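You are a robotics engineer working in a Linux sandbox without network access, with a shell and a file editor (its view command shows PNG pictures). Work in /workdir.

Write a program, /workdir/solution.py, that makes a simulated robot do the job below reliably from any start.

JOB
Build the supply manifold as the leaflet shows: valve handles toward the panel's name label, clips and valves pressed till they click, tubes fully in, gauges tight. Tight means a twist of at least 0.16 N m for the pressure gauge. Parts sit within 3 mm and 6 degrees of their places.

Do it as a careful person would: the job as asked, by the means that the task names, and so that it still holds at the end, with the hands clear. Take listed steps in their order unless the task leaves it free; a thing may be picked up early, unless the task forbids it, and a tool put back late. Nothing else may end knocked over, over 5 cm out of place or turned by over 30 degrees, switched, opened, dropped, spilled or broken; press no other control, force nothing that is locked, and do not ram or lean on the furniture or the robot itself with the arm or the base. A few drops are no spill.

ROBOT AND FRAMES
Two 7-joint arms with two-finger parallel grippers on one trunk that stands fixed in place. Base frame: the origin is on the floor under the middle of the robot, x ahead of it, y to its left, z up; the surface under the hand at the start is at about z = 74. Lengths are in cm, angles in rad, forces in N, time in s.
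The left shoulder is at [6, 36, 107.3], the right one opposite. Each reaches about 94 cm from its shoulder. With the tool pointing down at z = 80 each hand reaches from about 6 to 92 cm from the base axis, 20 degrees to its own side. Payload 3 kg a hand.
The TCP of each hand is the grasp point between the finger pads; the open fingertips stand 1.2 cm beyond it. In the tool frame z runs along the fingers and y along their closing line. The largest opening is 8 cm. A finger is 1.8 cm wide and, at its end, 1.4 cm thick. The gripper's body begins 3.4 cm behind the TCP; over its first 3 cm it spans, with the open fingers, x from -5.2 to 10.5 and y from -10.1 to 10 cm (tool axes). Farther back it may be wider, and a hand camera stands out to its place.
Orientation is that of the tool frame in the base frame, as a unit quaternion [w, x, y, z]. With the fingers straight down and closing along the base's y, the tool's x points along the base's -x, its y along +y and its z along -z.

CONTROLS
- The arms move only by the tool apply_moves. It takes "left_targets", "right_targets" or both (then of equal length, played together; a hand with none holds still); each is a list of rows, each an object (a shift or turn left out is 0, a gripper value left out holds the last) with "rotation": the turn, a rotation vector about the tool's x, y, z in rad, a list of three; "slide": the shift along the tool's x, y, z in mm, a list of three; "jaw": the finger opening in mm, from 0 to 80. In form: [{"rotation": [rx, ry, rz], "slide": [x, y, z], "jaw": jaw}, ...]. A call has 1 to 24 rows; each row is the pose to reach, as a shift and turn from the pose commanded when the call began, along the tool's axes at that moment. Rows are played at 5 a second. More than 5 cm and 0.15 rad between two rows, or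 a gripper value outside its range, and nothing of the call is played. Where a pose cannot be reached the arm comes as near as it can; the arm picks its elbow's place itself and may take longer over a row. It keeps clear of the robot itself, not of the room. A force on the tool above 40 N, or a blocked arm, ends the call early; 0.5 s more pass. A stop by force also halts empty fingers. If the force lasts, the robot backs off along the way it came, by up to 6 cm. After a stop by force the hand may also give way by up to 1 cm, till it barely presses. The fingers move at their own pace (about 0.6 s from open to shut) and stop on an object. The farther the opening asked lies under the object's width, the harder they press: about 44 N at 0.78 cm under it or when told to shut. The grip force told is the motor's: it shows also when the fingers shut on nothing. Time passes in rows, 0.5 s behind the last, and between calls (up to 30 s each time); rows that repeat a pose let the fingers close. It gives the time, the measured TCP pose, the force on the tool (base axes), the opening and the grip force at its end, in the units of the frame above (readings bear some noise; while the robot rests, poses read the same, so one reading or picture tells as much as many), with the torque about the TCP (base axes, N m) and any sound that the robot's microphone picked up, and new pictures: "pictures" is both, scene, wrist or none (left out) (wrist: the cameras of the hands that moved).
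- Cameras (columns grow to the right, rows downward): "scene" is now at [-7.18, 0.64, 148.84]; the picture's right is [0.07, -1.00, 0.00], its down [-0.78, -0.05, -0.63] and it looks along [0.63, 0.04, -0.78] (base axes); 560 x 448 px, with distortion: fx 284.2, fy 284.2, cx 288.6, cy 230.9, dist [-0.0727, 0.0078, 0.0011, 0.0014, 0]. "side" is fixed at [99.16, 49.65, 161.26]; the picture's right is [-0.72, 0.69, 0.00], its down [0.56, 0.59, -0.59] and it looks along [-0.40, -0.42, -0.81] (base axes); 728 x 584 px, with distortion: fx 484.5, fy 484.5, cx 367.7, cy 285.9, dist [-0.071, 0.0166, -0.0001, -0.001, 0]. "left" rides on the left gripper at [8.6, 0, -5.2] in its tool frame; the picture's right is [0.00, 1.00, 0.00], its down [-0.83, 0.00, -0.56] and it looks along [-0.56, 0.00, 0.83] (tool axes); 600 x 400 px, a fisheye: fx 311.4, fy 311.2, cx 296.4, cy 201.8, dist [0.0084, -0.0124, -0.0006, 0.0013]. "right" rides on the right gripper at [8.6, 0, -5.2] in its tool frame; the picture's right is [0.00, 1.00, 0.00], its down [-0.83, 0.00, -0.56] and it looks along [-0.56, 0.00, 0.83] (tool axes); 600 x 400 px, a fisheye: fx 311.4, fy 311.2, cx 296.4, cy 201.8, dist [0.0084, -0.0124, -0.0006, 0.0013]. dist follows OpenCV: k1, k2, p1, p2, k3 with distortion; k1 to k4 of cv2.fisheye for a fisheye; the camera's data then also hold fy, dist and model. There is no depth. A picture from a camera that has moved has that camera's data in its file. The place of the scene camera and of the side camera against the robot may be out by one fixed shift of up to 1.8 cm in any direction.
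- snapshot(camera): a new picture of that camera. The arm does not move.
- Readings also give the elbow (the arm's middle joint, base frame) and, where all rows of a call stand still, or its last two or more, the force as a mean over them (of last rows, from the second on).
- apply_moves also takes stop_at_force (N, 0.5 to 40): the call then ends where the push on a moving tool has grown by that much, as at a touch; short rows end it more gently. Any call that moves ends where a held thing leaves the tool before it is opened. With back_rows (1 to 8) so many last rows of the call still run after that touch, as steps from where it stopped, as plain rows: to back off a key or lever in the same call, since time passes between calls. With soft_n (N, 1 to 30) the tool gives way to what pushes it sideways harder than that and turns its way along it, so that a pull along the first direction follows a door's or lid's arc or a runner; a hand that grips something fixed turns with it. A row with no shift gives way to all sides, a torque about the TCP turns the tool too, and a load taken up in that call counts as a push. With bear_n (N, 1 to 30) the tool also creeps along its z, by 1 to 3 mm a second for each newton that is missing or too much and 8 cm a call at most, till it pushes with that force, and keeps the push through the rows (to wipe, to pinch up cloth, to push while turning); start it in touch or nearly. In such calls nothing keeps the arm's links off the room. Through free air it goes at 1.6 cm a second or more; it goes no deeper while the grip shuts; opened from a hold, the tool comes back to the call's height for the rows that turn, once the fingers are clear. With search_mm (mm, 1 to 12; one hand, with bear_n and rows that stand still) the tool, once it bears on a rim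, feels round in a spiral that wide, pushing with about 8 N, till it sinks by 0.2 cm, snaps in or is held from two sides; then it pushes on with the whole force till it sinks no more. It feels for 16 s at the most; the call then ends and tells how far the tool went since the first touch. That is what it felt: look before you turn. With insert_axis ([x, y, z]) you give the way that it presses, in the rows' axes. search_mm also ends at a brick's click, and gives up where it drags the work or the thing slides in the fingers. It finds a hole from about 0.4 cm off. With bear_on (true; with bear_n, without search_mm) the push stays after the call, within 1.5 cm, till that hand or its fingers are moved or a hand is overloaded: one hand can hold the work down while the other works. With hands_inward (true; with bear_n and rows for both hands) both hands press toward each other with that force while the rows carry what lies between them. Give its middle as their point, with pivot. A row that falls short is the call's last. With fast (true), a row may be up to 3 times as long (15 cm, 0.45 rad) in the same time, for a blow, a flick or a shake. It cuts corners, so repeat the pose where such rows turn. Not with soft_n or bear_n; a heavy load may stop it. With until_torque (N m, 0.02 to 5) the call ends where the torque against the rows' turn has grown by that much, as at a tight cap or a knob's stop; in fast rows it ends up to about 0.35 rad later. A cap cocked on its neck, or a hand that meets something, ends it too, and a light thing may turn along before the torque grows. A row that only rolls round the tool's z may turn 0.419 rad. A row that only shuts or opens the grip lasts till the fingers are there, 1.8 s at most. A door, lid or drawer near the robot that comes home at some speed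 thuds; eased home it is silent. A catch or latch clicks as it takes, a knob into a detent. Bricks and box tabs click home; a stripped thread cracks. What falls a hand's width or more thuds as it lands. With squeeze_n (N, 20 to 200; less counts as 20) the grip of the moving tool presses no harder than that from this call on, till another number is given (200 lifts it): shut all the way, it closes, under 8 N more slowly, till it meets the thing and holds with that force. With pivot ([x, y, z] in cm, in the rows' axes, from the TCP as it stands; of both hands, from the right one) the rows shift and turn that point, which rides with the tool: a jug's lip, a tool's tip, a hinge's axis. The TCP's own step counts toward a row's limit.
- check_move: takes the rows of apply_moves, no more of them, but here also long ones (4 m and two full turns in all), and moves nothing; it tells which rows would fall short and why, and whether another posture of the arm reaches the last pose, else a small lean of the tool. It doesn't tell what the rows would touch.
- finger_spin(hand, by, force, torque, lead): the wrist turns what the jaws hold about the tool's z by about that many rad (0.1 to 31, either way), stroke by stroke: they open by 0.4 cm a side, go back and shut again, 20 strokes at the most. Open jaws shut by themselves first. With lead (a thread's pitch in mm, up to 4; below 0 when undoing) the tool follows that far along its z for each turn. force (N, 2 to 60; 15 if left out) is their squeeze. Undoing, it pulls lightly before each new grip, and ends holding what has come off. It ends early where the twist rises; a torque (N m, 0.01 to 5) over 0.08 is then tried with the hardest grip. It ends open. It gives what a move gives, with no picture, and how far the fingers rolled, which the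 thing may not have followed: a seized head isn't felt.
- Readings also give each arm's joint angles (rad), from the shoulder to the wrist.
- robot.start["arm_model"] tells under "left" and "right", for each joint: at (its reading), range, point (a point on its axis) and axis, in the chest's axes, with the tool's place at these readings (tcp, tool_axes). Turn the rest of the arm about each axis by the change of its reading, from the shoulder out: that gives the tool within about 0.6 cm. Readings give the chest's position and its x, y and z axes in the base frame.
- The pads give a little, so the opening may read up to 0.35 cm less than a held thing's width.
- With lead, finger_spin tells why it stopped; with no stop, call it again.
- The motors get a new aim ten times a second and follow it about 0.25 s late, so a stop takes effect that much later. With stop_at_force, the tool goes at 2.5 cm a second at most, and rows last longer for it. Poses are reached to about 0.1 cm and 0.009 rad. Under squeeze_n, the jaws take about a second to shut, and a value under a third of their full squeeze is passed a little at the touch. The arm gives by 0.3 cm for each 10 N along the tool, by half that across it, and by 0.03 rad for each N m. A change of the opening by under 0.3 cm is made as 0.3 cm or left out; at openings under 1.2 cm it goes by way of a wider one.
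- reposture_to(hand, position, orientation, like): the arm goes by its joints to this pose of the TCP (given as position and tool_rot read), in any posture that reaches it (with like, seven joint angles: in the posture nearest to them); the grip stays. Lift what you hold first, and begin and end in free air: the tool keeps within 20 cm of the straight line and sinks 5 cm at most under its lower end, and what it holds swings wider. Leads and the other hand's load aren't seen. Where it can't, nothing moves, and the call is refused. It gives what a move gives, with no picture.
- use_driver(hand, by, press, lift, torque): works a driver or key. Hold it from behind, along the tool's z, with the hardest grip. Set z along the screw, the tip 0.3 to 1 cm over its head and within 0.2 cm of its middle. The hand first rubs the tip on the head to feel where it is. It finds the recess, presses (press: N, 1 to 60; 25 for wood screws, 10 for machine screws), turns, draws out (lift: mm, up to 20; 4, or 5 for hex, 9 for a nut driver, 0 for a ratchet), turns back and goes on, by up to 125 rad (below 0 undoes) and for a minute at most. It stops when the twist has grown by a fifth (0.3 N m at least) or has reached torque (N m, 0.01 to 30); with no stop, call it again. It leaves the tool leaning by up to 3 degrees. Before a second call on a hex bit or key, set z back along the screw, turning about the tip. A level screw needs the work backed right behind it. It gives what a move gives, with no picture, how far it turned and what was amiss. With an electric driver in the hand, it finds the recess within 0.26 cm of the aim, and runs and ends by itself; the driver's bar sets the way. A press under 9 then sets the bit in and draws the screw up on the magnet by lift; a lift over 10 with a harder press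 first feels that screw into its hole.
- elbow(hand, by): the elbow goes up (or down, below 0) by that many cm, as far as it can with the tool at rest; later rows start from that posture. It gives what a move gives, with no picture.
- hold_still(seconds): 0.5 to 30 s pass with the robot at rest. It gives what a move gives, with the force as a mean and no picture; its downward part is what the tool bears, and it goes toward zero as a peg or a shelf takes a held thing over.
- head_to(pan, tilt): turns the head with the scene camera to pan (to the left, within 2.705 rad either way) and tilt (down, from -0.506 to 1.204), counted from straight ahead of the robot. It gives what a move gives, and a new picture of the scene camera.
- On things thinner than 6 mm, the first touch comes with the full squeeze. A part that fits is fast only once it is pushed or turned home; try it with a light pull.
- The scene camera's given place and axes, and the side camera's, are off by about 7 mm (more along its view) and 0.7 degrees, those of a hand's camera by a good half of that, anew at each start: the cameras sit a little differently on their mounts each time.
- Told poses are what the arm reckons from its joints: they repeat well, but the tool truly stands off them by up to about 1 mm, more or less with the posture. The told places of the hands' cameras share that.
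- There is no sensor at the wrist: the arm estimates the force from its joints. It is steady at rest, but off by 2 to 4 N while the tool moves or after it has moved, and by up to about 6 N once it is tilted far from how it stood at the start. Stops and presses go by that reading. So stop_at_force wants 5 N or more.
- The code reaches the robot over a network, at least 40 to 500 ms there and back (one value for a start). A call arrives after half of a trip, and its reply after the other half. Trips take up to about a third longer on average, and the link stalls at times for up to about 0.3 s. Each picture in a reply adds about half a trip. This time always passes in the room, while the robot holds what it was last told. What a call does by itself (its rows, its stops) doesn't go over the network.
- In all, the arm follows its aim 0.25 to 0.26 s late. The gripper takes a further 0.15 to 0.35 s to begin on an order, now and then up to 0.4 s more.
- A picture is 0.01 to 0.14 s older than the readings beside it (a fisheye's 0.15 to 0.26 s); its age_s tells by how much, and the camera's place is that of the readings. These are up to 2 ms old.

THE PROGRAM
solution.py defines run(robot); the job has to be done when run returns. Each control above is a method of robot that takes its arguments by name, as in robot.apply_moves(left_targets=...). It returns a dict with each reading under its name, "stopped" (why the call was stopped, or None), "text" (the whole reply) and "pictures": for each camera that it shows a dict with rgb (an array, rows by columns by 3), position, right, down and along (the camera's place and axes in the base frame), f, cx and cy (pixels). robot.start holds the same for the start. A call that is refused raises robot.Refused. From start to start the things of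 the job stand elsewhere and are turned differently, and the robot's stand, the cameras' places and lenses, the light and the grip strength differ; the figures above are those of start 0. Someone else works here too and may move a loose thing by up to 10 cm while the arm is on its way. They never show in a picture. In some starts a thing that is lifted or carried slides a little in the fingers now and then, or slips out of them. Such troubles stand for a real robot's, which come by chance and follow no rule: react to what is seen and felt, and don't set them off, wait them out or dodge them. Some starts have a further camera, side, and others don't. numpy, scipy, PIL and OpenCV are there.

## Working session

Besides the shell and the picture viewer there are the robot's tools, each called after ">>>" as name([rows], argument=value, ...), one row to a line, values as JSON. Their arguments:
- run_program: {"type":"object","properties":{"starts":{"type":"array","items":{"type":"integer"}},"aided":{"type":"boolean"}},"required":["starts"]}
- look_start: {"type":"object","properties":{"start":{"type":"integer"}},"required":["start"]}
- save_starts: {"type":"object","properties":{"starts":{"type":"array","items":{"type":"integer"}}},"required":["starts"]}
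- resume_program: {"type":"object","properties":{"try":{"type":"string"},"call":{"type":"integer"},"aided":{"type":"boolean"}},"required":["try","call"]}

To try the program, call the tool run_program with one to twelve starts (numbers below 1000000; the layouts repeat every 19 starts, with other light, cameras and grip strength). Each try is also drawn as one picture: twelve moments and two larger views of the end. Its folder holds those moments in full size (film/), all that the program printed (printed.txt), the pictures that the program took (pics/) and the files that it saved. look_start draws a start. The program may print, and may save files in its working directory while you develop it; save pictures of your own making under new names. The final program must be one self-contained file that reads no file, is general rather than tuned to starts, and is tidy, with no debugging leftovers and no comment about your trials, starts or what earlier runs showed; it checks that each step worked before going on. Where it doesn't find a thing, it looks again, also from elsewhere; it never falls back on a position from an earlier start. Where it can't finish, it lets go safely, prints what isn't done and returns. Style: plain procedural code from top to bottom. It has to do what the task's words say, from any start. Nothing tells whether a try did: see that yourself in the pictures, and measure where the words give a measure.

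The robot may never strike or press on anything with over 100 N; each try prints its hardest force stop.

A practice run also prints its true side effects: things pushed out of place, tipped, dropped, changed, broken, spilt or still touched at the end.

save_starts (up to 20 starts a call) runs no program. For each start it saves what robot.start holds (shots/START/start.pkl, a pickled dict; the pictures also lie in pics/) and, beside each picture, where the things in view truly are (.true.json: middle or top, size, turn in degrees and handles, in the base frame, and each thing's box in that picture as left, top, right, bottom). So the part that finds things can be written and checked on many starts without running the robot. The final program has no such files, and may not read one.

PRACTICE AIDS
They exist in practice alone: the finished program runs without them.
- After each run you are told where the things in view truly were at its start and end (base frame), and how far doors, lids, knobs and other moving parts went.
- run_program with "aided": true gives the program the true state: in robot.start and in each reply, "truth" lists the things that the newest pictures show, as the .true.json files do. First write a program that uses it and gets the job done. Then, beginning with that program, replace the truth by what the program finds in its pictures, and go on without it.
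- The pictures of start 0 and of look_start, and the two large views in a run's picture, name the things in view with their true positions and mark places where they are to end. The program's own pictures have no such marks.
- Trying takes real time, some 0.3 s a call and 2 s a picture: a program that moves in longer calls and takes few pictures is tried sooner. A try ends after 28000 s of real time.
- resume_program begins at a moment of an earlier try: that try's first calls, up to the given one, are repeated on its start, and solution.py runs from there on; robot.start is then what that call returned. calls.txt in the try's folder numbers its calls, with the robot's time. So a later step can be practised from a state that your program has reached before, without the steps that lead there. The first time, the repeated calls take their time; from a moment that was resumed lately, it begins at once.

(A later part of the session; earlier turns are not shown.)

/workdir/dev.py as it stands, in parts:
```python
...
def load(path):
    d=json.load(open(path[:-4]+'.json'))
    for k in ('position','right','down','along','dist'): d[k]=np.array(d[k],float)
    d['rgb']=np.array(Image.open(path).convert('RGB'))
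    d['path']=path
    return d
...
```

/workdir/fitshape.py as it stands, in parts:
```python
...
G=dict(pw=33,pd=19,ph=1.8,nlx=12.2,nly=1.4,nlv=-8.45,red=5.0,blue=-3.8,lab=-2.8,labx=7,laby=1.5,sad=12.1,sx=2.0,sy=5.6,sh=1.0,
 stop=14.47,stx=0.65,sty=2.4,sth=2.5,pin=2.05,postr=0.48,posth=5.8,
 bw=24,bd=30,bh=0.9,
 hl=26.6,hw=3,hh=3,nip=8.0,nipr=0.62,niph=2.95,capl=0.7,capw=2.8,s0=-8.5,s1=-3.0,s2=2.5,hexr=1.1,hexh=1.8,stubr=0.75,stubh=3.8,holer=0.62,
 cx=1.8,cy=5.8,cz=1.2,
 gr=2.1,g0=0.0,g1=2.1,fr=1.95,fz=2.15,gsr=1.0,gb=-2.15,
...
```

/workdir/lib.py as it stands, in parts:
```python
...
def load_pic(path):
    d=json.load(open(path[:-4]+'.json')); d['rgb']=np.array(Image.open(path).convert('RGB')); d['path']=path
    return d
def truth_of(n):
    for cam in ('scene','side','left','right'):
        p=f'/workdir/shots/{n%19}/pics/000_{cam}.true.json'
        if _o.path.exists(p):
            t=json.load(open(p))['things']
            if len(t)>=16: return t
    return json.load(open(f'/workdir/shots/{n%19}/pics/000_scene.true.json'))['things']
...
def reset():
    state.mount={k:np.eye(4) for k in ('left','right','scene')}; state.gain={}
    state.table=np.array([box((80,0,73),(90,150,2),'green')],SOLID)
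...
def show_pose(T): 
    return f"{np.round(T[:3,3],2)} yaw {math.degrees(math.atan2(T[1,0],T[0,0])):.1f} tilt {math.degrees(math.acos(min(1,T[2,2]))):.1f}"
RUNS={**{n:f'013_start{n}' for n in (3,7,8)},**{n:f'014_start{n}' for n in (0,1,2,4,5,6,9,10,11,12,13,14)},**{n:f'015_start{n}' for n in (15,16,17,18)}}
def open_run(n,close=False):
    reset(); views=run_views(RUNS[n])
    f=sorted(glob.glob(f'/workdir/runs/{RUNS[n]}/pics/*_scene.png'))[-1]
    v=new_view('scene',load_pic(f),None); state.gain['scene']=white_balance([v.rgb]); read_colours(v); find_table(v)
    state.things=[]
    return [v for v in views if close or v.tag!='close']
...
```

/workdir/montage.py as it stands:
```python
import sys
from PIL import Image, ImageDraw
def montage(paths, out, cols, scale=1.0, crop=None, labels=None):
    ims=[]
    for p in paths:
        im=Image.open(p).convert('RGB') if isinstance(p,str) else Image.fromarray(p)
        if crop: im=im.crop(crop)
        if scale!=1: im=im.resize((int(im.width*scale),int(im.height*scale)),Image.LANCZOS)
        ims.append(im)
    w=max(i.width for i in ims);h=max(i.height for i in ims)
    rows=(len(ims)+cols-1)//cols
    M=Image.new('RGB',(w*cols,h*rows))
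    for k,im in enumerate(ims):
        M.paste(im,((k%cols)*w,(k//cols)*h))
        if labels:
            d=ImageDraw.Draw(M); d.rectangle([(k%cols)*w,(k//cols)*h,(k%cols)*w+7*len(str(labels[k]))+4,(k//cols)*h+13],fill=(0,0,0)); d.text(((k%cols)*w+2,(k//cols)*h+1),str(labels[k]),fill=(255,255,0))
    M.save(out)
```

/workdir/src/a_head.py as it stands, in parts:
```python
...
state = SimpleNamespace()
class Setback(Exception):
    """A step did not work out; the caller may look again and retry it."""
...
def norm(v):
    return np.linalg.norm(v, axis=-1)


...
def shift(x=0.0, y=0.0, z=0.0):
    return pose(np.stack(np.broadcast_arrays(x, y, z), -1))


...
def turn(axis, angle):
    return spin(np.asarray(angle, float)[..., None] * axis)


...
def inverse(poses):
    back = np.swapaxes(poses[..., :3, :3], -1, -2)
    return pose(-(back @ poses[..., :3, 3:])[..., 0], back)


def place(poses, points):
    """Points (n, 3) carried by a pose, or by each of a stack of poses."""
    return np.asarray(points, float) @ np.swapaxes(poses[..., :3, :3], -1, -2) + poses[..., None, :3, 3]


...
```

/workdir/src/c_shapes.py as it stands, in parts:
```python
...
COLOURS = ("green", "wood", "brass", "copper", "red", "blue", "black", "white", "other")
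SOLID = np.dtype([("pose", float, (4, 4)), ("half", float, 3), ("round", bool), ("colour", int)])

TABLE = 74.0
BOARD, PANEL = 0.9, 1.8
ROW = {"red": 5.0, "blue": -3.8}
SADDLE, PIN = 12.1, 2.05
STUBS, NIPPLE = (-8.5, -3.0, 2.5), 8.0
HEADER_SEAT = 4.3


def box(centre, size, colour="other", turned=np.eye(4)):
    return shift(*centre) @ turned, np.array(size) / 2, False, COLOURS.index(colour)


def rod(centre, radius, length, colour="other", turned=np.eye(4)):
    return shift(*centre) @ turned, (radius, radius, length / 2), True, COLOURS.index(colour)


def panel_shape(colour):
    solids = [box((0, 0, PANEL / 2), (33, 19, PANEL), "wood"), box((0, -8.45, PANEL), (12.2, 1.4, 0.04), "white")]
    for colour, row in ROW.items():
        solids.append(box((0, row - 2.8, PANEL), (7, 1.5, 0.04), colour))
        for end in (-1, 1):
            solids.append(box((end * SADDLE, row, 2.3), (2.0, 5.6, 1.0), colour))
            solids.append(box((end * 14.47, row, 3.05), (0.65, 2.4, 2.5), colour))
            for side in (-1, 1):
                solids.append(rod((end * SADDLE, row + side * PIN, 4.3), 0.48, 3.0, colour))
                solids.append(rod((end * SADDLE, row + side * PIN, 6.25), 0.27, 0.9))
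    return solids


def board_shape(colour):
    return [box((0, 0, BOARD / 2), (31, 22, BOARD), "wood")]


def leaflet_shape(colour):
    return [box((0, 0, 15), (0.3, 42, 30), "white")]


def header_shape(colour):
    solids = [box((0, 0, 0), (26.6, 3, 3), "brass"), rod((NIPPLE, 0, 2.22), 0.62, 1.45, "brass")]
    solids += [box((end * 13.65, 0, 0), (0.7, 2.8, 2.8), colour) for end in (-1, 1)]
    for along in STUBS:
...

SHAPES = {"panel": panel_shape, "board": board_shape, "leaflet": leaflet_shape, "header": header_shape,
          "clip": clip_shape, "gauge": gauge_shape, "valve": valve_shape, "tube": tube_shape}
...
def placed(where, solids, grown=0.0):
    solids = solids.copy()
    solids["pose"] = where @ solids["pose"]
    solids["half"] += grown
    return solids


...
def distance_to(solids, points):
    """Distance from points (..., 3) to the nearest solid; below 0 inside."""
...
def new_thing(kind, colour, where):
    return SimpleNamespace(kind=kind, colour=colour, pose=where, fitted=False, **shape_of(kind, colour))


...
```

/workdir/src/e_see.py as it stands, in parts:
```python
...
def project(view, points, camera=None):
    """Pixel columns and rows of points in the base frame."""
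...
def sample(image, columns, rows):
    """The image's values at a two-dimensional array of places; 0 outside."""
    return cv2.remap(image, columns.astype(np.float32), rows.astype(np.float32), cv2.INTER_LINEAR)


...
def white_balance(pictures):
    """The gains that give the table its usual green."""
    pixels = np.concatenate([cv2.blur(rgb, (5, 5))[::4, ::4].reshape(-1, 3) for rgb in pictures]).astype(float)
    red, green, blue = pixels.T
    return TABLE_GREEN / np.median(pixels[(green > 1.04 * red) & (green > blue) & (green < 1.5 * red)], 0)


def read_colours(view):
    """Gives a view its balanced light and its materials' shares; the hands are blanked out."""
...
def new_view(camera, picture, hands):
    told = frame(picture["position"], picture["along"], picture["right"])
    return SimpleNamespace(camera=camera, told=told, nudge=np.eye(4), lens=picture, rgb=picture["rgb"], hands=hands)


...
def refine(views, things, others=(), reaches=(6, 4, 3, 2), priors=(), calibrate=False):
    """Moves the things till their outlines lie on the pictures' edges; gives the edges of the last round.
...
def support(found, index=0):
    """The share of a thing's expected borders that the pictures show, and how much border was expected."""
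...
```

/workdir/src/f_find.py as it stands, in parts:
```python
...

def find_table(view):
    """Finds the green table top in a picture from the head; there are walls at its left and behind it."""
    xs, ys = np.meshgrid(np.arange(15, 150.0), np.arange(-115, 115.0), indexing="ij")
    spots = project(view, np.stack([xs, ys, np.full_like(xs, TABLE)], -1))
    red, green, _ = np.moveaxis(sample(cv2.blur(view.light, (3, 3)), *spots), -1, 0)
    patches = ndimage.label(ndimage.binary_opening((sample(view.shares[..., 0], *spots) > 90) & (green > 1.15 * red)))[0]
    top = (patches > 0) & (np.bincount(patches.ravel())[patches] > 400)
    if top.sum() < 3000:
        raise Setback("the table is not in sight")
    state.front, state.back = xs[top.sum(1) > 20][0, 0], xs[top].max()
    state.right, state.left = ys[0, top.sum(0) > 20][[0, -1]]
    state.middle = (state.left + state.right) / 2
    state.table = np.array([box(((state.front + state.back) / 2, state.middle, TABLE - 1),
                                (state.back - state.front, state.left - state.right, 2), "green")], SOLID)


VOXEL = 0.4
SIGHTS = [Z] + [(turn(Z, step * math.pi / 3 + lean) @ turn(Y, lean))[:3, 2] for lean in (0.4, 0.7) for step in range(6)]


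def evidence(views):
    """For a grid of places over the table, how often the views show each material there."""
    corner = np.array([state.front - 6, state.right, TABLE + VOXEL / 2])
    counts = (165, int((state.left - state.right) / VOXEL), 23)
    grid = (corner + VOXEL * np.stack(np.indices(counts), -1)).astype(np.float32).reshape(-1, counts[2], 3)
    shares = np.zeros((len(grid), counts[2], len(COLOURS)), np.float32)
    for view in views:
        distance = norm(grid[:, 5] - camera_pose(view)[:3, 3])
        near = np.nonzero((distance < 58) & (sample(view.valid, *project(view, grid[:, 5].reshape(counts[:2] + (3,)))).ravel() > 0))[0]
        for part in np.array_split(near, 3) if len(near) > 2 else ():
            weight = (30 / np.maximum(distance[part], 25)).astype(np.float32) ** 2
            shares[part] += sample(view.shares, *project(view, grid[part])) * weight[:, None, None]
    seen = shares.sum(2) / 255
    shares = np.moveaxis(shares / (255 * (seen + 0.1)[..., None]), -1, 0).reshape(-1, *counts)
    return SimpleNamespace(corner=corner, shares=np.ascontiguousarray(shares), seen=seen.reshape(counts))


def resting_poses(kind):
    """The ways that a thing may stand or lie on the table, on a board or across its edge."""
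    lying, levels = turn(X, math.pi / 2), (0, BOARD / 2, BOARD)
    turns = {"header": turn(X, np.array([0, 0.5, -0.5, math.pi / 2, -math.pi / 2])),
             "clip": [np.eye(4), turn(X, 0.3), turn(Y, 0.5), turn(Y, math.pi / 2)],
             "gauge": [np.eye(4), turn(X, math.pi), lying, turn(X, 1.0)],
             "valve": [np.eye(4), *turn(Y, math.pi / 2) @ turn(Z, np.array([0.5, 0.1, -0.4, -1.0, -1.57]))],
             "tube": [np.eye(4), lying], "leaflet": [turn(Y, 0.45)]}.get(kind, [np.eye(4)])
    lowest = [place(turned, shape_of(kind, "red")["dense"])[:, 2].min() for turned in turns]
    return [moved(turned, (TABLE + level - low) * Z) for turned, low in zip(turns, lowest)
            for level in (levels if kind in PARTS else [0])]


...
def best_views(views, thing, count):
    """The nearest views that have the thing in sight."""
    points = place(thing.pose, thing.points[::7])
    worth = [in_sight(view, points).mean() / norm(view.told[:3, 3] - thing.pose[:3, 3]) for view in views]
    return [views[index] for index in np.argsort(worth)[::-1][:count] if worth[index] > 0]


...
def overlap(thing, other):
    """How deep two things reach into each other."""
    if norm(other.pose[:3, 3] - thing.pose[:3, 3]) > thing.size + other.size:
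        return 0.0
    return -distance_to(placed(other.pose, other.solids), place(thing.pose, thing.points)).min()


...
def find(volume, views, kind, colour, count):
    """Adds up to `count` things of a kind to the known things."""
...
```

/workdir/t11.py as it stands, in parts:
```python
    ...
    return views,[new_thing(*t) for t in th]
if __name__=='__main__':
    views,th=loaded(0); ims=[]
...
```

View /workdir/v/a.png

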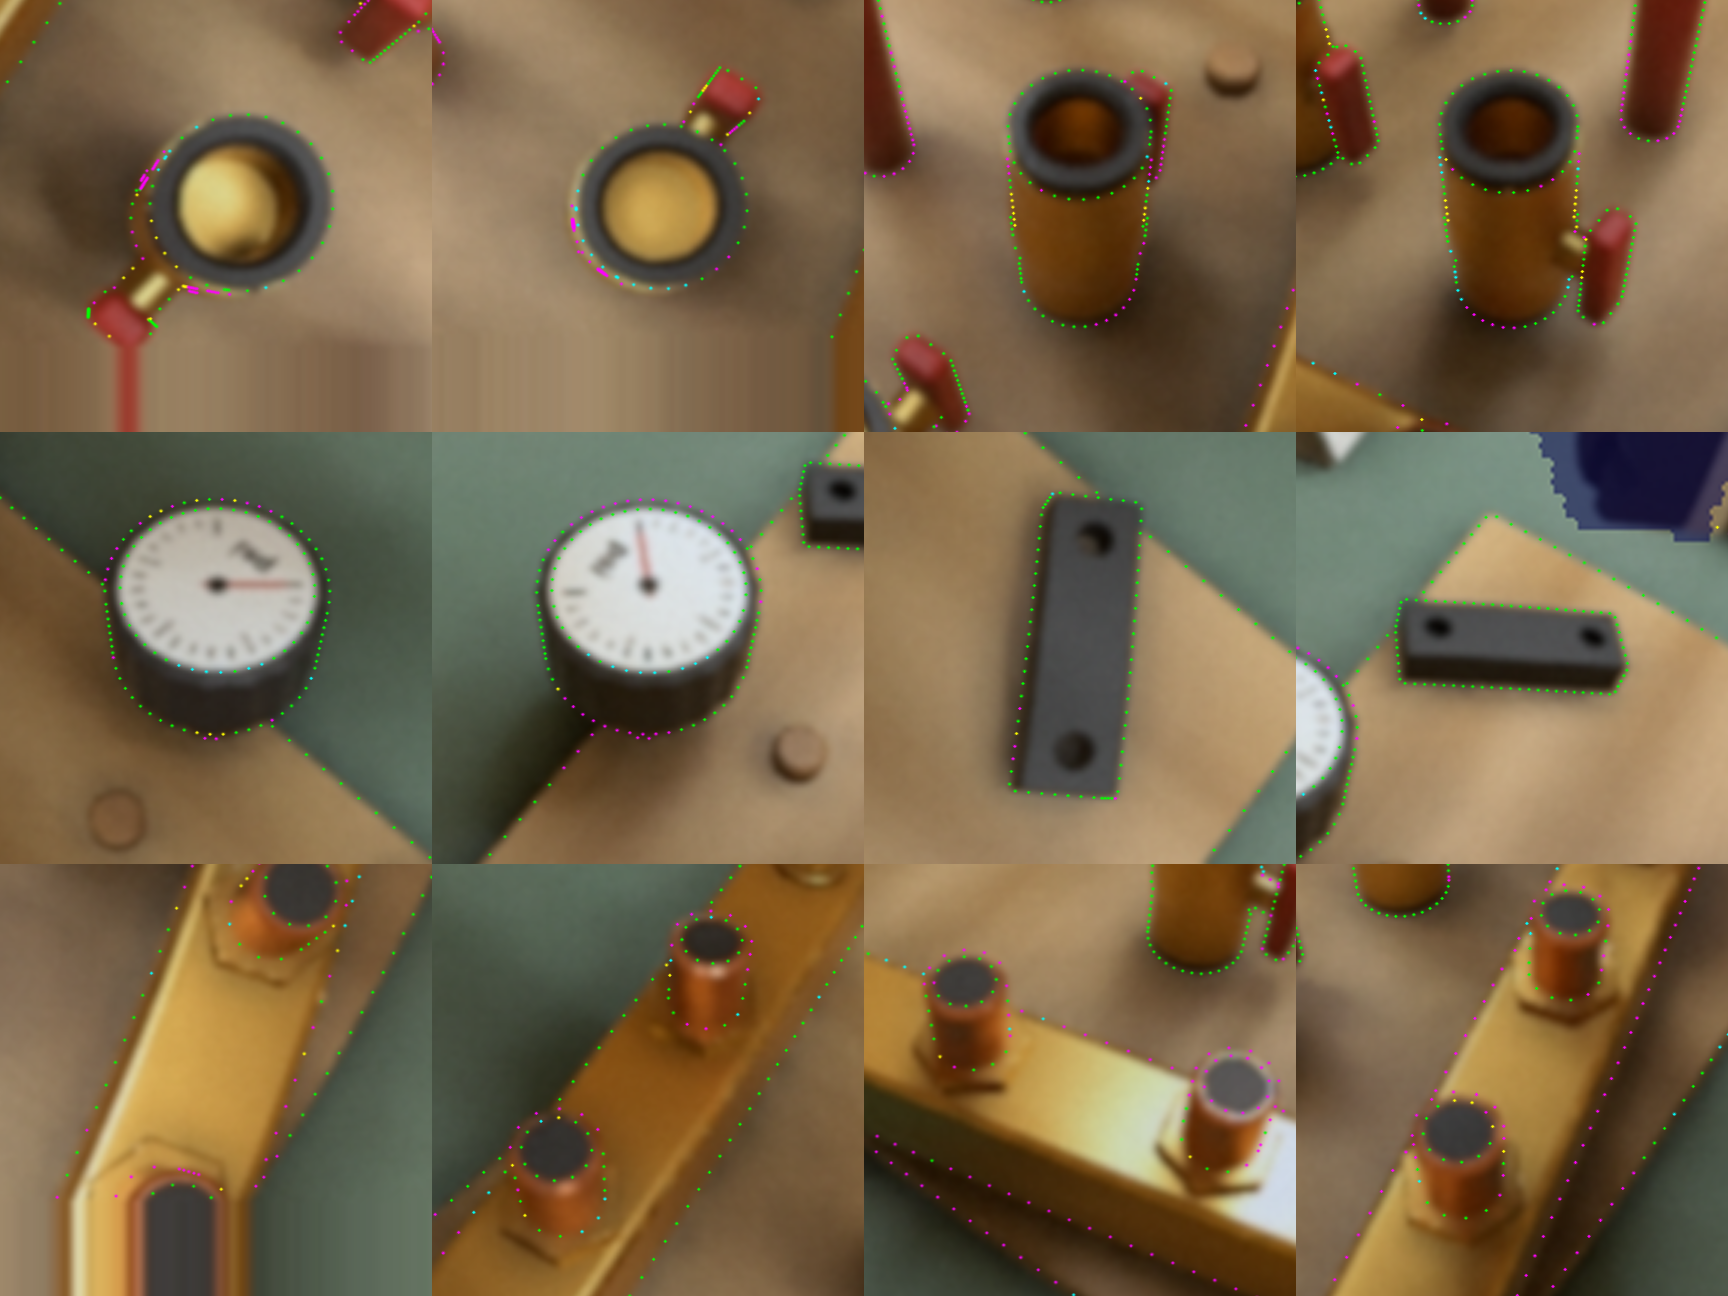

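```bash
cd /workdir && python3 - <<'E'
from lib import *
ims=[]
for n in (0,3,7,12,16,5):
    fs=sorted(glob.glob(f'runs/{RUNS[n]}/pics/*_scene.png'))[-1]
    ims.append(cv2.resize(np.array(Image.open(fs).convert('RGB'))[40:330,60:540],None,fx=1.25,fy=1.25,interpolation=cv2.INTER_CUBIC))
for n in (3,7,12):
    views=open_run(n)
    ims+= [views[k].rgb[::-1,::-1].copy() for k in (1,5)]
montage(ims,'v/a.png',3)
E
```

```text
(no output)
```

View /workdir/v/a.png

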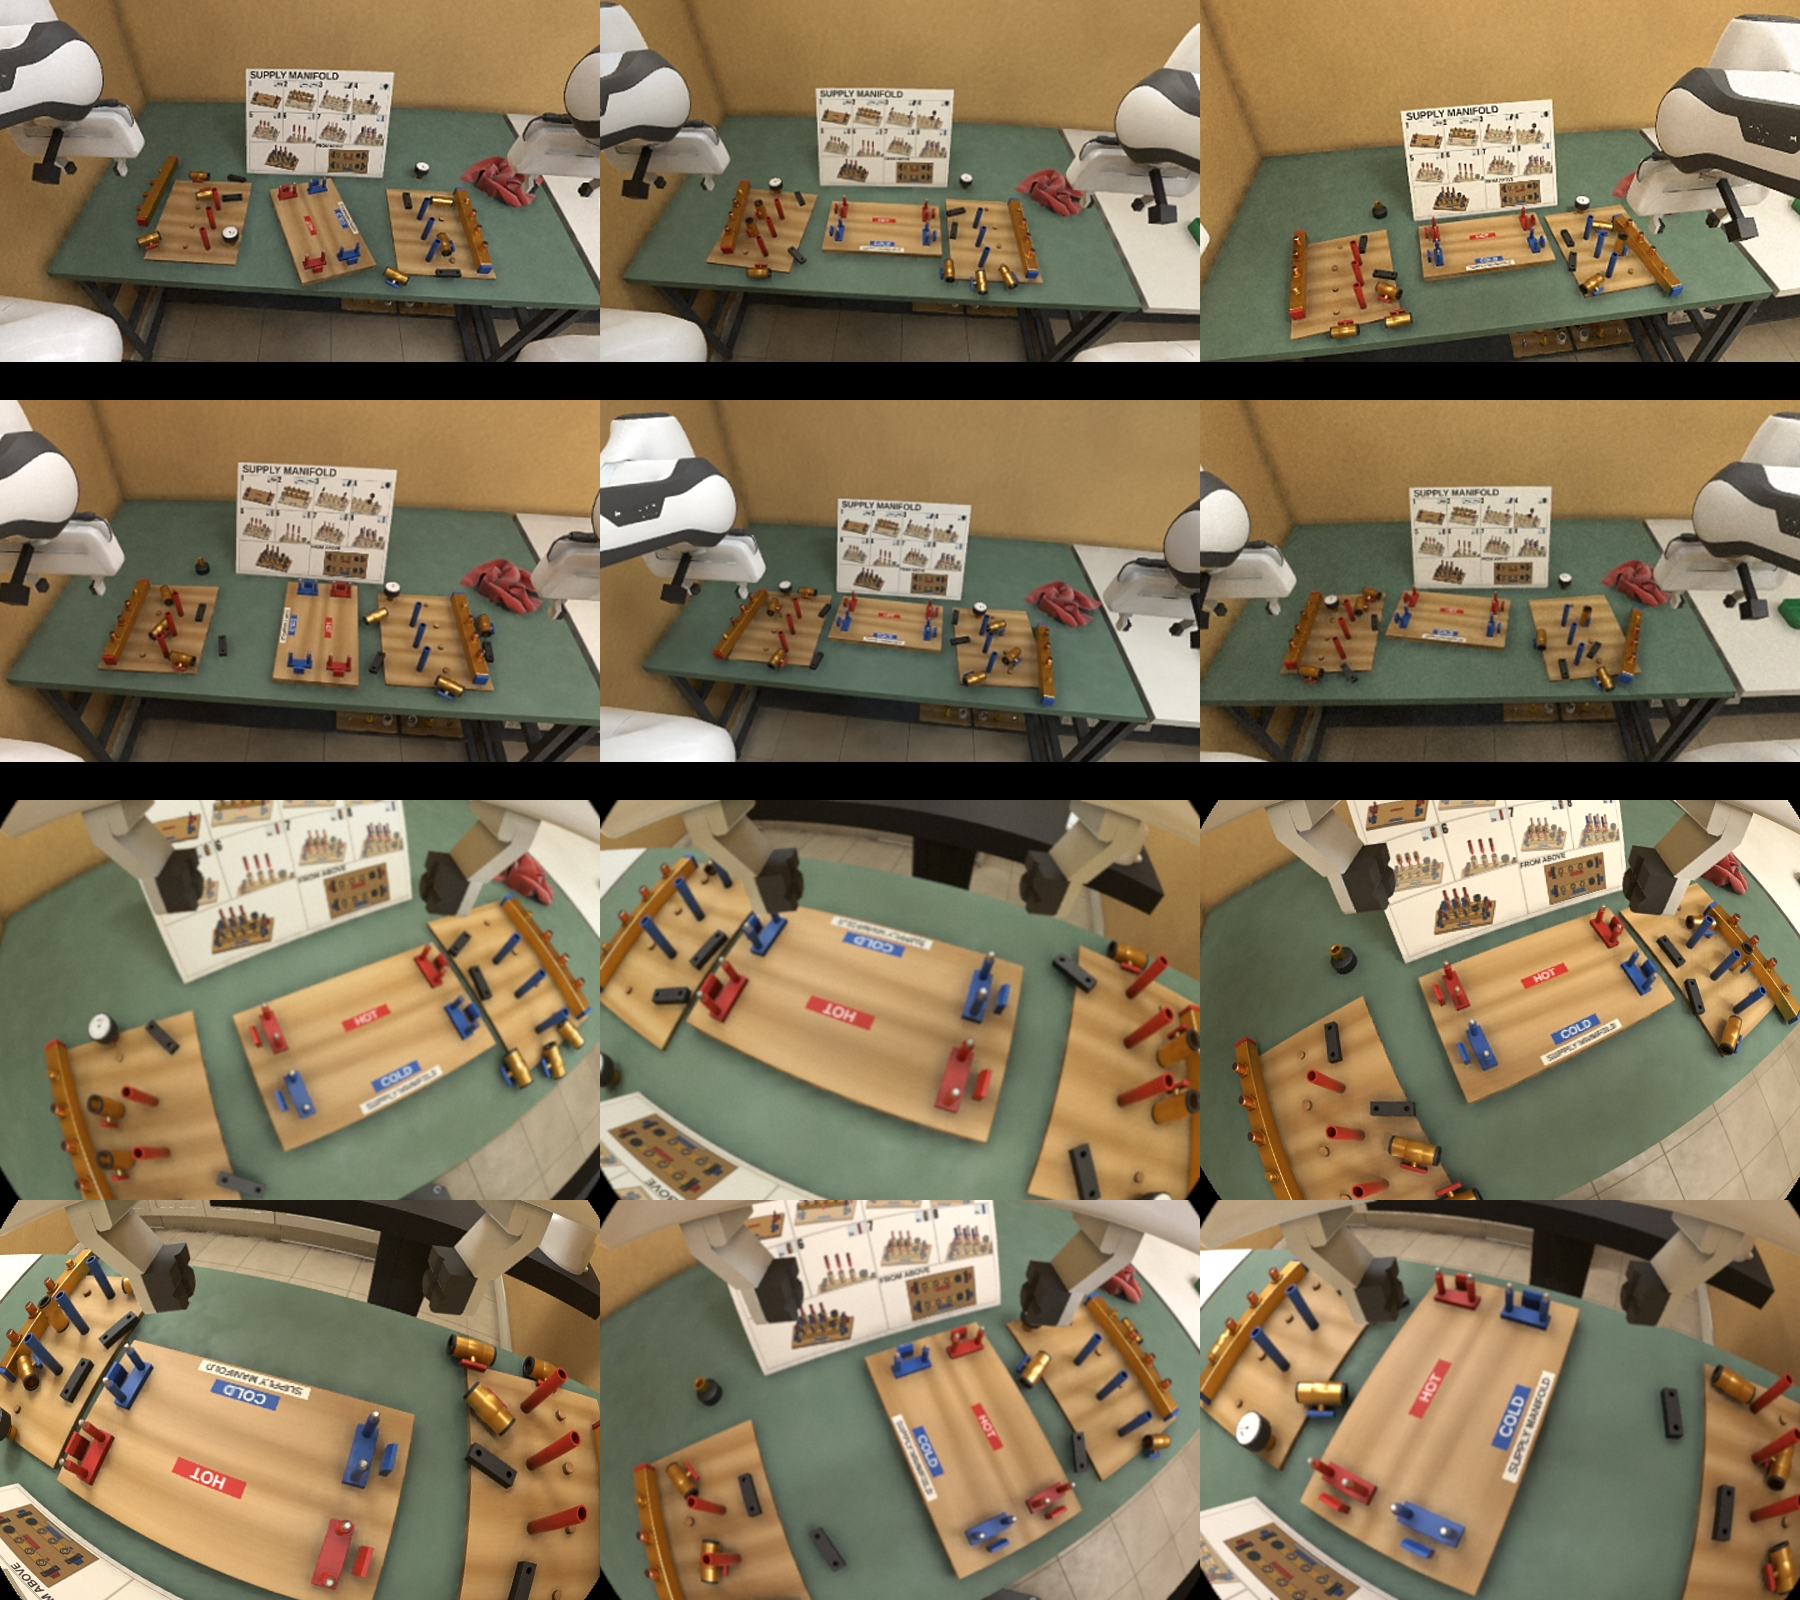

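```bash
cd /workdir
python3 - <<'E'
import re
s=open('src/c_shapes.py').read()
a=s.index('TABLE = 74.0'); b=s.index('SHAPES = {')
s=s[:a]+'''TABLE = 74.0
BOARD, PANEL = 0.9, 1.85
ROW = {"red": 5.0, "blue": -3.8}
SADDLE, PIN = 12.2, 2.06
STUBS, NIPPLE = (-8.4, -3.0, 2.4), 8.0


def box(centre, size, colour="other", turned=np.eye(4)):
    return shift(*centre) @ turned, np.array(size) / 2, False, COLOURS.index(colour)


def rod(centre, radius, length, colour="other", turned=np.eye(4)):
    return shift(*centre) @ turned, (radius, radius, length / 2), True, COLOURS.index(colour)


def panel_shape(colour):
    solids = [box((0, 0, PANEL / 2), (32.85, 18.85, PANEL), "wood"), box((0, -8.5, PANEL), (12, 1.4, 0.04), "white")]
    for colour, row in ROW.items():
        solids.append(box((0, row - 2.8, PANEL), (7, 1.6, 0.04), colour))
        for end in (-1, 1):
            solids.append(box((end * SADDLE, row, 2.24), (2.0, 5.6, 0.78), colour))
            solids.append(box((end * 14.51, row, 2.95), (0.76, 2.38, 2.2), colour))
            for side in (-1, 1):
                solids.append(rod((end * SADDLE, row + side * PIN, 4.1), 0.49, 2.94, colour))
                solids.append(rod((end * SADDLE, row + side * PIN, 6.13), 0.27, 1.14))
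    return solids


def board_shape(colour):
    return [box((0, 0, BOARD / 2), (23.85, 29.85, BOARD), "wood")]


def leaflet_shape(colour):
    return [box((0, 0, 15), (0.3, 42, 30), "white")]


def header_shape(colour):
    solids = [box((0, 0, 0), (26.3, 2.9, 2.9), "brass"), rod((NIPPLE, 0, 2.15), 0.6, 1.4, "brass")]
    solids += [box((end * 13.55, 0, 0), (0.8, 2.75, 2.75), colour) for end in (-1, 1)]
    for along in STUBS:
        solids += [rod((along, 0, 1.67), 1.22, 0.45, "brass"), rod((along, 0, 2.83), 0.77, 1.88, "copper"),
                   rod((along, 0, 3.78), 0.59, 0.04, "black")]
    return solids


def clip_shape(colour):
    return [box((0, 0, 0), (1.8, 5.8, 1.18), "black")]


def gauge_shape(colour):
    return [rod((0, 0, 1.16), 2.08, 1.94, "black"), rod((0, 0, 2.14), 1.88, 0.04, "white"),
            rod((0, 0, -0.98), 1.04, 2.35, "brass")]


def valve_shape(colour):
    return [rod((0, 0, 0), 1.3, 5.2, "brass"), rod((0, 0, 0), 1.38, 1.8, "brass"), rod((0, 0, 2.78), 1.25, 0.36, "black"),
            rod((0, 0, -2.78), 1.25, 0.36, "black"), rod((0, -1.7, 0), 0.38, 0.8, "brass", turn(X, math.pi / 2)),
            box((0, -2.35, 0), (0.85, 0.6, 3.25), colour)]


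def tube_shape(colour):
    return [rod((0, 0, 0), 0.79, 7.5, colour)]


'''+s[b:]
open('src/c_shapes.py','w').write(s)
s=open('src/f_find.py').read()
s=s.replace('''    return -distance_to(placed(other.pose, other.solids), place(thing.pose, thing.points)).min()''','''    points = np.concatenate([thing.points, thing.solids["pose"][:, :3, 3]])
    return -distance_to(placed(other.pose, other.solids), place(thing.pose, points)).min()''')
a=s.index('def find_table'); b=s.index('VOXEL = 0.4')
s=s[:a]+'''def find_table(view):
    """Finds the green table top in a picture from the head. Its frame lies in the middle of its front edge."""
    xs, ys = np.meshgrid(np.arange(15, 150.0), np.arange(-115, 115.0), indexing="ij")
    spots = project(view, np.stack([xs, ys, np.full_like(xs, TABLE)], -1))
    red, green, _ = np.moveaxis(sample(cv2.blur(view.light, (3, 3)), *spots), -1, 0)
    patches = ndimage.label(ndimage.binary_opening((sample(view.shares[..., 0], *spots) > 90) & (green > 1.15 * red)))[0]
    top = (patches > 0) & (np.bincount(patches.ravel())[patches] > 400)
    if top.sum() < 3000:
        raise Setback("the table is not in sight")
    yaws = turn(Z, np.linspace(-0.4, 0.4, 161))
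    low, high = np.percentile(place(inverse(yaws), np.stack([xs[top], ys[top], 0 * xs[top]], 1)), [0.5, 99.5], axis=1)
    best = (high - low)[:, :2].prod(1).argmin()
    low, high = low[best] - 0.5, high[best] + 0.5
    state.depth, state.width = (high - low)[:2]
    state.desk = yaws[best] @ shift(low[0], low[1] + state.width / 2, TABLE)
    state.table = placed(state.desk, np.array([box((state.depth / 2, 0, -1), (state.depth, state.width, 2), "green")], SOLID))


def find_leaflet(view):
    """Finds the white leaflet, which leans back on its stand, in a picture from the head."""
    rim = np.array([(0, side, height) for side in (-21, 21) for height in np.linspace(2, 28, 8)]
                   + [(0, side, height) for side in np.linspace(-19, 19, 10) for height in (0, 30)])
    inward = np.where(np.abs(rim[:, 1:2]) > 20, -np.sign(rim[:, 1:2]) * Y, np.sign(15 - rim[:, 2:]) * Z)
    white = cv2.GaussianBlur(view.shares[..., COLOURS.index("white")], (0, 0), 1)
    spots = shift(*np.meshgrid(np.arange(25, state.depth - 10), np.arange(-40, 41.0))).reshape(-1, 4, 4)
    found = []
    for yaw in turn(Z, np.linspace(-0.5, 0.5, 21)):
        poses = state.desk @ spots @ yaw @ turn(Y, LEAN)
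        inner, outer = (sample(white, *project(view, place(poses, rim + way * inward))).mean(1) for way in (1, -1.5))
        found.append(((inner - outer).max(), poses[(inner - outer).argmax()]))
    contrast, where = max(found, key=lambda entry: entry[0])
    return [new_thing("leaflet", None, where)] if contrast > 60 else []


'''+s[b:]
s=s.replace('''    corner = np.array([state.front - 6, state.right, TABLE + VOXEL / 2])
    counts = (165, int((state.left - state.right) / VOXEL), 23)
''','''    corners = place(state.desk, list(itertools.product((-2, 58), (-state.width / 2, state.width / 2), [VOXEL / 2])))
    corner, counts = corners.min(0), (*(np.ptp(corners, axis=0)[:2] / VOXEL).astype(int), 23)
''').replace(', "leaflet": [turn(Y, 0.45)]','')
open('src/f_find.py','w').write(s)
s=open('src/c_shapes.py').read()
s=s.replace('STUBS, NIPPLE = (-8.4, -3.0, 2.4), 8.0\n','STUBS, NIPPLE = (-8.4, -3.0, 2.4), 8.0\nLEAN = 0.45\n')
open('src/c_shapes.py','w').write(s)
s=open('lib.py').read()
s=s.replace("read_colours(v); find_table(v)\n","read_colours(v); find_table(v); state.scene=v\n")
open('lib.py','w').write(s)
E
cat > t12.py <<'E'
from lib import *
for n in range(19):
    reset(); f=sorted(glob.glob(f'/workdir/runs/{RUNS[n]}/pics/*_scene.png'))[-1]
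    v=new_view('scene',load_pic(f),None); state.gain['scene']=white_balance([v.rgb]); read_colours(v); find_table(v)
    L=find_leaflet(v); s=support(refine([v],L,(),(5,4,3,2)))
    pan=[t for t in truth_of(n) if 'panel' in t['name']][0]
    print(n,show_pose(state.desk),round(state.depth),round(state.width),'| leaflet',show_pose(inverse(state.desk)@L[0].pose),np.round(s,2),np.round(place(inverse(state.desk),[pan['centre']])[0,:2]),pan['yaw'])
E
python3 t12.py
```

```text
0 [35.5  -5.88 74.  ] yaw 0.9 tilt 0.0 85 142 | leaflet [41.8   3.12  2.29] yaw -1.0 tilt 30.6 [ 0.98 61.05] [20.  4.] 20.0
1 [33.65 -3.33 74.  ] yaw -0.6 tilt 0.0 83 138 | leaflet [42.82  7.8   0.91] yaw 3.4 tilt 30.9 [ 0.99 69.72] [23.  1.] 5.0
2 [30.12 -7.73 74.  ] yaw 0.6 tilt 0.0 85 140 | leaflet [41.99  3.69  1.95] yaw 4.9 tilt 30.0 [ 0.99 69.35] [27.  1.] -87.0
3 [35.75  6.39 74.  ] yaw -1.4 tilt 0.0 85 140 | leaflet [41.73  0.28  1.7 ] yaw 4.3 tilt 30.0 [ 0.98 57.63] [22. -3.] -90.0
4 [44.43  2.25 74.  ] yaw 1.1 tilt 0.0 85 140 | leaflet [41.41  1.25  2.02] yaw -0.7 tilt 30.4 [ 0.96 58.92] [24.  4.] 173.0
5 [41.5  2.5 74. ] yaw 0.0 tilt 0.0 84 138 | leaflet [42.17 -3.76  0.91] yaw -2.3 tilt 30.0 [ 0.98 60.3 ] [26.  5.] -99.0
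6 [28.12  7.3  74.  ] yaw 0.6 tilt 0.0 82 138 | leaflet [41.98  0.94  0.4 ] yaw -0.6 tilt 30.9 [ 0.98 57.68] [24.  2.] 166.0
7 [ 42.5 -10.   74. ] yaw 0.0 tilt 0.0 83 139 | leaflet [40.57 -4.07  1.41] yaw 3.2 tilt 31.0 [ 0.98 66.61] [30. -3.] -88.0
8 [ 34.73 -16.72  74.  ] yaw 1.4 tilt 0.0 87 143 | leaflet [42.16 -3.24  3.1 ] yaw -6.5 tilt 30.1 [ 0.98 65.02] [23.  9.] 1.0
9 [ 45.24 -11.33  74.  ] yaw -0.6 tilt 0.0 86 141 | leaflet [41.6  -6.56  2.66] yaw 3.0 tilt 30.0 [ 0.98 56.65] [23. -1.] -89.0
10 [35.    1.68 74.  ] yaw -1.1 tilt 0.0 85 141 | leaflet [39.71 -8.78  2.21] yaw 1.2 tilt 30.1 [ 0.95 61.17] [21.  0.] 173.0
11 [33.88  0.65 74.  ] yaw -0.6 tilt 0.0 84 140 | leaflet [42.29  0.18  1.84] yaw 3.7 tilt 30.6 [ 0.98 56.1 ] [23.  1.] -14.0
12 [39.47  1.37 74.  ] yaw 1.1 tilt 0.0 84 139 | leaflet [41.98  0.68  1.51] yaw -3.6 tilt 30.5 [ 0.98 66.88] [23. -2.] 179.0
13 [44.19  1.7  74.  ] yaw 0.6 tilt 0.0 85 139 | leaflet [43.39  1.17  1.3 ] yaw 2.8 tilt 30.3 [ 0.96 65.27] [22.  6.] 179.0
14 [ 41.5 -11.   74. ] yaw 0.0 tilt 0.0 85 141 | leaflet [42.19 -1.01  2.  ] yaw -0.9 tilt 29.9 [ 0.98 67.24] [20.  4.] 4.0
15 [29.34 -7.17 74.  ] yaw -1.1 tilt 0.0 84 140 | leaflet [41.11 -4.14  1.4 ] yaw -0.2 tilt 30.8 [ 0.97 67.46] [22. -6.] 175.0
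16 [41.23  8.34 74.  ] yaw -0.9 tilt 0.0 85 141 | leaflet [39.82 -0.79  2.18] yaw 1.6 tilt 30.0 [ 0.98 56.48] [25.  2.] -92.0
17 [24.09  2.07 74.  ] yaw 0.9 tilt 0.0 82 138 | leaflet [41.72 -0.6   0.96] yaw -6.1 tilt 31.2 [ 0.98 60.51] [25.  0.] -89.0
18 [33.56  2.97 74.  ] yaw 0.6 tilt 0.0 83 138 | leaflet [41.79  4.32  0.57] yaw 0.1 tilt 31.1 [ 0.98 58.54] [23. -4.] -8.0
```

```bash
cd /workdir && python3 - <<'E'
s=open('src/f_find.py').read()
a=s.index('    yaws = turn(Z, np.linspace(-0.4'); b=s.index('def find_leaflet')
s=s[:a]+'''    state.front, state.back = xs[top.sum(1) > 20][0, 0], xs[top].max()
    state.right, state.left = ys[0, top.sum(0) > 20][[0, -1]]
    state.middle = (state.left + state.right) / 2
    state.table = np.array([box(((state.front + state.back) / 2, state.middle, TABLE - 1),
                                (state.back - state.front, state.left - state.right, 2), "green")], SOLID)


'''+s[b:]
s=s.replace('Finds the green table top in a picture from the head. Its frame lies in the middle of its front edge.','Finds the green table top in a picture from the head; there are walls at its left and behind it.')
s=s.replace('''np.meshgrid(np.arange(25, state.depth - 10), np.arange(-40, 41.0))).reshape(-1, 4, 4)''','''np.meshgrid(np.arange(state.front + 20, state.back - 10), state.middle + np.arange(-40, 41)), TABLE)''')
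s=s.replace('poses = state.desk @ spots @ yaw','poses = spots.reshape(-1, 4, 4) @ yaw')
s=s.replace('''    corners = place(state.desk, list(itertools.product((-2, 58), (-state.width / 2, state.width / 2), [VOXEL / 2])))
    corner, counts = corners.min(0), (*(np.ptp(corners, axis=0)[:2] / VOXEL).astype(int), 23)
''','''    corner = np.array([state.front - 3, state.right, TABLE + VOXEL / 2])
    counts = (155, int((state.left - state.right) / VOXEL), 23)
''')
open('src/f_find.py','w').write(s)
s=open('src/c_shapes.py').read().replace('LEAN = 0.45','LEAN = 0.52'); open('src/c_shapes.py','w').write(s)
E
cat > det.py <<'E'
from lib import *
def detect(n):
    views=open_run(n); t=time.time()
    state.things=find_leaflet(state.scene)
    vol=evidence(views)
    find(vol,views,'panel',None,1); panel=state.things[-1]
    refine(views,[panel],(),(10,8,6,4,3),[(panel,panel.pose,[3,3,0.05,0.003,0.003,0.2])],True)
    leaf=state.things[0]; leaf.score=1; leaf.support,leaf.border=support(refine(best_views(views,leaf,10),[leaf],[panel],(16,12,8,5,3)))
    vol=evidence(views)
    for kind,col,cnt in (('board',None,2),('header','red',1),('header','blue',1),('tube','red',3),('tube','blue',3),('gauge',None,2),('valve','red',3),('valve','blue',3),('clip',None,4)):
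        find(vol,views,kind,col,cnt)
    pickle.dump(([v.nudge for v in views],[(x.kind,x.colour,x.pose,x.score,x.support) for x in state.things],state.mount),open(f'det/{n}.pkl','wb'))
    return time.time()-t
def loaded(n):
    views=open_run(n); nud,th,state.mount=pickle.load(open(f'det/{n}.pkl','rb'))
    for v,k in zip(views,nud): v.nudge=k
    state.things=[]
    for k,c,p,sc,su in th:
        t=new_thing(k,c,p); t.score,t.support=sc,su; state.things.append(t)
    return views
def report(n):
    nud,th,mount=pickle.load(open(f'det/{n}.pkl','rb')); out=[]; worst=0
    for t in truth_of(n):
        kind=[k for k in SHAPES if k in t['name']][0]; col=t['name'].split()[0]; col=col if col in ROW else None
        off={'panel':(0,0,3.35),'header':(0,0,1.15),'valve':(0,-0.65,0)}.get(kind,(0,0,0))
        c=[x for x in th if x[0]==kind and x[1]==col]
        if not c: out.append('MISSING '+t['name']); continue
        d=[place(x[2],[off])[0]-t['centre'] for x in c]; k=np.argmin(norm(np.array(d))); tilt=math.degrees(math.acos(np.clip(c[k][2][2,2],-1,1)))
        dt=min(abs(tilt-t['tilt']),abs(180-tilt-t['tilt']) if kind in('valve','clip','tube') else 999)
        if norm(d[k])>0.3 or dt>4: out.append(f"{t['name']} {np.round(d[k],1)} tilt {tilt:.0f}/{t['tilt']}")
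        else: worst=max(worst,norm(d[k]))
    low=' '.join(f'{x[0]}:{x[4]:.2f}' for x in th if x[4]<0.55)
    leaf=th[0][2]
    print(n,len(th),f'w{worst:.2f} leaf z{leaf[2,3]-74:.1f}',low,'|',' ; '.join(out))
if __name__=='__main__':
    for n in map(int,sys.argv[1:]): detect(n)
E
mkdir -p det; export OMP_NUM_THREADS=1 OPENBLAS_NUM_THREADS=1; time (python3 det.py 0 1 2 3 4 5 6 7 8 9 & python3 det.py 10 11 12 13 14 15 16 17 18; wait); python3 -c "
from det import *
for n in range(19): report(n)"
```

```text
0 24 w0.30 leaf z0.5 header:0.54 tube:0.49 tube:0.48 tube:0.45 | red tube [ 0.1  0.1 -0.3] tilt 0/0
1 24 w0.00 leaf z-2.6 leaflet:0.13 header:0.49 tube:0.50 tube:0.48 tube:0.46 valve:0.51 | manifold panel [ 4.8 -3.9  0. ] tilt 0/0 ; red ended header [  4.9 -14.   -0. ] tilt 0/0 ; red tube [  3.7 -14.1  -0.3] tilt 1/0 ; red tube [ -3.1 -12.5  -0.3] tilt 1/0 ; red tube [ -2.9 -10.7  -0.2] tilt 0/0 ; blue ended header [ 7.9 -8.9 -0. ] tilt 0/0 ; blue tube [  6.1 -10.3  -0.2] tilt 1/0 ; blue tube [-0.9 -9.3 -0.2] tilt 1/0 ; blue tube [-0.8 -8.2 -0.1] tilt 1/0 ; red handled valve [ 14.  -14.6   2.3] tilt 0/90 ; red handled valve [12.3 -0.   1.9] tilt 0/90 ; red handled valve [-1.   1.3  1.6] tilt 0/90 ; pressure gauge [-15.1 -22.2  -0.1] tilt 3/0 ; bracket clip [  2.9 -20.1  -0.1] tilt 1/0 ; bracket clip [ -3.1 -11.1  -0.1] tilt 6/0 ; blue handled valve [ 9.2 -7.  -0.4] tilt 71/90
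2 24 w0.21 leaf z0.6 tube:0.49 tube:0.50 tube:0.48 valve:0.53 valve:0.46 | red handled valve [22.5 -6.4  0.5] tilt 89/90 ; red handled valve [  3.5 -10.6   0.2] tilt 89/90 ; bracket clip [19.3  0.1  0.1] tilt 2/0
3 24 w0.24 leaf z0.3 header:0.49 header:0.54 tube:0.45 tube:0.39 tube:0.39 valve:0.53 | red tube [ 0.  -0.  -0.6] tilt 0/0 ; red tube [ 0.  -0.  -0.5] tilt 1/0 ; red tube [ 0.  -0.  -0.5] tilt 0/0 ; blue tube [ 0.   0.1 -0.3] tilt 1/0 ; blue tube [ 0.   0.2 -0.3] tilt 1/0 ; blue tube [ 0.   0.2 -0.3] tilt 1/0 ; red handled valve [-0.   0.  -0.3] tilt 90/90 ; blue handled valve [ 0.   0.1 -0.3] tilt 89/90
4 24 w0.00 leaf z0.0 board:0.36 header:0.49 tube:0.50 tube:0.48 tube:0.45 valve:0.55 valve:0.53 | manifold panel [-0.1 -0.  -0.3] tilt 0/0 ; red ended header [-0.1 -0.1 -0.4] tilt 0/0 ; red tube [-0.1  0.  -0.8] tilt 0/0 ; red tube [-0.  -0.  -0.6] tilt 0/0 ; red tube [-0.  -0.1 -0.6] tilt 0/0 ; blue ended header [-0.1 -0.1 -0.4] tilt 0/0 ; blue tube [-0.  -0.  -0.4] tilt 0/0 ; blue tube [ 0.  -0.1 -0.4] tilt 0/0 ; blue tube [-0.  -0.  -0.4] tilt 1/0 ; red handled valve [-0.1 -0.1 -0.5] tilt 104/78 ; red handled valve [-0.1 -0.1 -0.5] tilt 88/90 ; red handled valve [-0.2 -0.  -0.4] tilt 90/90 ; pressure gauge [-0.1 -0.1 -0.4] tilt 2/0 ; bracket clip [-0.1 -0.1 -0.5] tilt 17/15 ; bracket clip [-0.1 -0.1 -0.5] tilt 13/13 ; blue handled valve [-0.1 -0.1 -0.5] tilt 77/103
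5 24 w0.17 leaf z0.4 header:0.53 header:0.52 tube:0.50 tube:0.48 tube:0.47 valve:0.46 | red tube [ 0.  -0.1 -0.3] tilt 1/0 ; red tube [ 0.   0.  -0.3] tilt 0/0 ; red tube [ 0.1 -0.1 -0.3] tilt 0/0 ; red handled valve [ 5.1 -1.9 -0.1] tilt 89/90
6 24 w0.29 leaf z0.3 board:0.42 header:0.43 tube:0.54 tube:0.47 tube:0.54 tube:0.51 valve:0.48 valve:0.36 | red tube [14.1 -0.6 -0.4] tilt 1/0 ; red tube [ 7.1 -0.3 -0.4] tilt 1/0 ; red tube [ 0.1 -0.  -0.4] tilt 1/0 ; red handled valve [ 0.1 -6.2  0. ] tilt 102/90 ; red handled valve [-17.8  -5.6  -0.9] tilt 102/90 ; bracket clip [ 0.1 -0.  -0.2] tilt 21/0 ; blue handled valve [-22.9  16.7  -1.1] tilt 91/90
7 24 w0.29 leaf z0.4 header:0.54 tube:0.50 tube:0.45 | red tube [ 0.   0.  -0.3] tilt 1/0
8 24 w0.27 leaf z0.7 header:0.48 header:0.54 tube:0.47 tube:0.47 tube:0.44 | manifold panel [ 0.1 -0.   0.3] tilt 0/0
9 24 w0.24 leaf z0.4 header:0.52 header:0.54 tube:0.52 tube:0.49 tube:0.48 | red tube [-0.  -0.1 -0.5] tilt 0/0 ; red tube [ 0.  -0.  -0.4] tilt 1/0 ; red tube [ 0.  -0.  -0.4] tilt 0/0 ; bracket clip [ 0.  -0.1 -0.1] tilt 45/34
10 24 w0.27 leaf z0.4 header:0.46 tube:0.54 tube:0.48 tube:0.45 | red tube [-0.1 -0.1 -0.4] tilt 0/0 ; red tube [-0.1 -0.1 -0.4] tilt 1/0 ; red tube [-0.  -0.1 -0.4] tilt 0/0 ; red handled valve [ 0.8 12.5 -1.3] tilt 88/90 ; blue handled valve [ -9.  -11.6  -0. ] tilt 90/90
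11 24 w0.21 leaf z0.4 header:0.52 tube:0.48 tube:0.43 | red tube [ 0.1  0.  -0.4] tilt 0/0 ; red tube [ 0.1 -0.  -0.4] tilt 1/0 ; red tube [ 0.1 -0.1 -0.3] tilt 0/0 ; bracket clip [ 0.1 -0.  -0.1] tilt 10/0
12 24 w0.28 leaf z0.4 header:0.54 tube:0.53 tube:0.51 tube:0.52 valve:0.49 valve:0.45 | red tube [-0.  -0.1 -0.6] tilt 1/0 ; red tube [-0.  -0.  -0.5] tilt 1/0 ; red tube [-0.  -0.1 -0.4] tilt 1/0 ; red handled valve [-21.9  -9.5  -0.4] tilt 89/93 ; red handled valve [-9.1 -7.6 -0.3] tilt 89/90 ; blue handled valve [21.4 14.7 -0.4] tilt 105/82
13 24 w0.27 leaf z0.6 header:0.51 tube:0.52 tube:0.51 tube:0.50 | pressure gauge [-0.1 -0.1  0.3] tilt 179/180
14 24 w0.29 leaf z0.4 header:0.49 tube:0.50 tube:0.48 tube:0.46 valve:0.51 | red tube [ 0.   0.1 -0.3] tilt 1/0 ; red tube [ 0.   0.  -0.3] tilt 1/0 ; red handled valve [10.9  1.2  1.6] tilt 0/90 ; bracket clip [ 0.1  0.  -0.1] tilt 6/0 ; blue handled valve [-6.6  2.1 -0.4] tilt 71/90
15 24 w0.26 leaf z0.3 board:0.31 tube:0.50 tube:0.46 valve:0.52 | red tube [ 0.1  0.  -0.3] tilt 1/0 ; red tube [ 0.1 -0.  -0.4] tilt 0/0 ; red tube [ 0.1 -0.  -0.3] tilt 0/0 ; red handled valve [ 0.1 -0.1 -0.3] tilt 91/90
16 24 w0.29 leaf z0.4 header:0.47 tube:0.52 tube:0.51 valve:0.37 | red handled valve [20.8  8.5 -0.1] tilt 91/90 ; bracket clip [19.7  2.4  0.9] tilt 1/0 ; blue handled valve [11.2  3.4  0.2] tilt 90/90
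17 24 w0.29 leaf z0.5 header:0.53 tube:0.50 tube:0.46 valve:0.39 | red handled valve [ 0.8 11.8 -1. ] tilt 91/90 ; bracket clip [0.  0.  0.1] tilt 15/0 ; blue handled valve [2.5 5.6 0.7] tilt 91/90
18 24 w0.28 leaf z0.6 tube:0.51 tube:0.45 valve:0.53 | 
real	5m15.673s
user	9m49.339s
sys	0m2.901s
```

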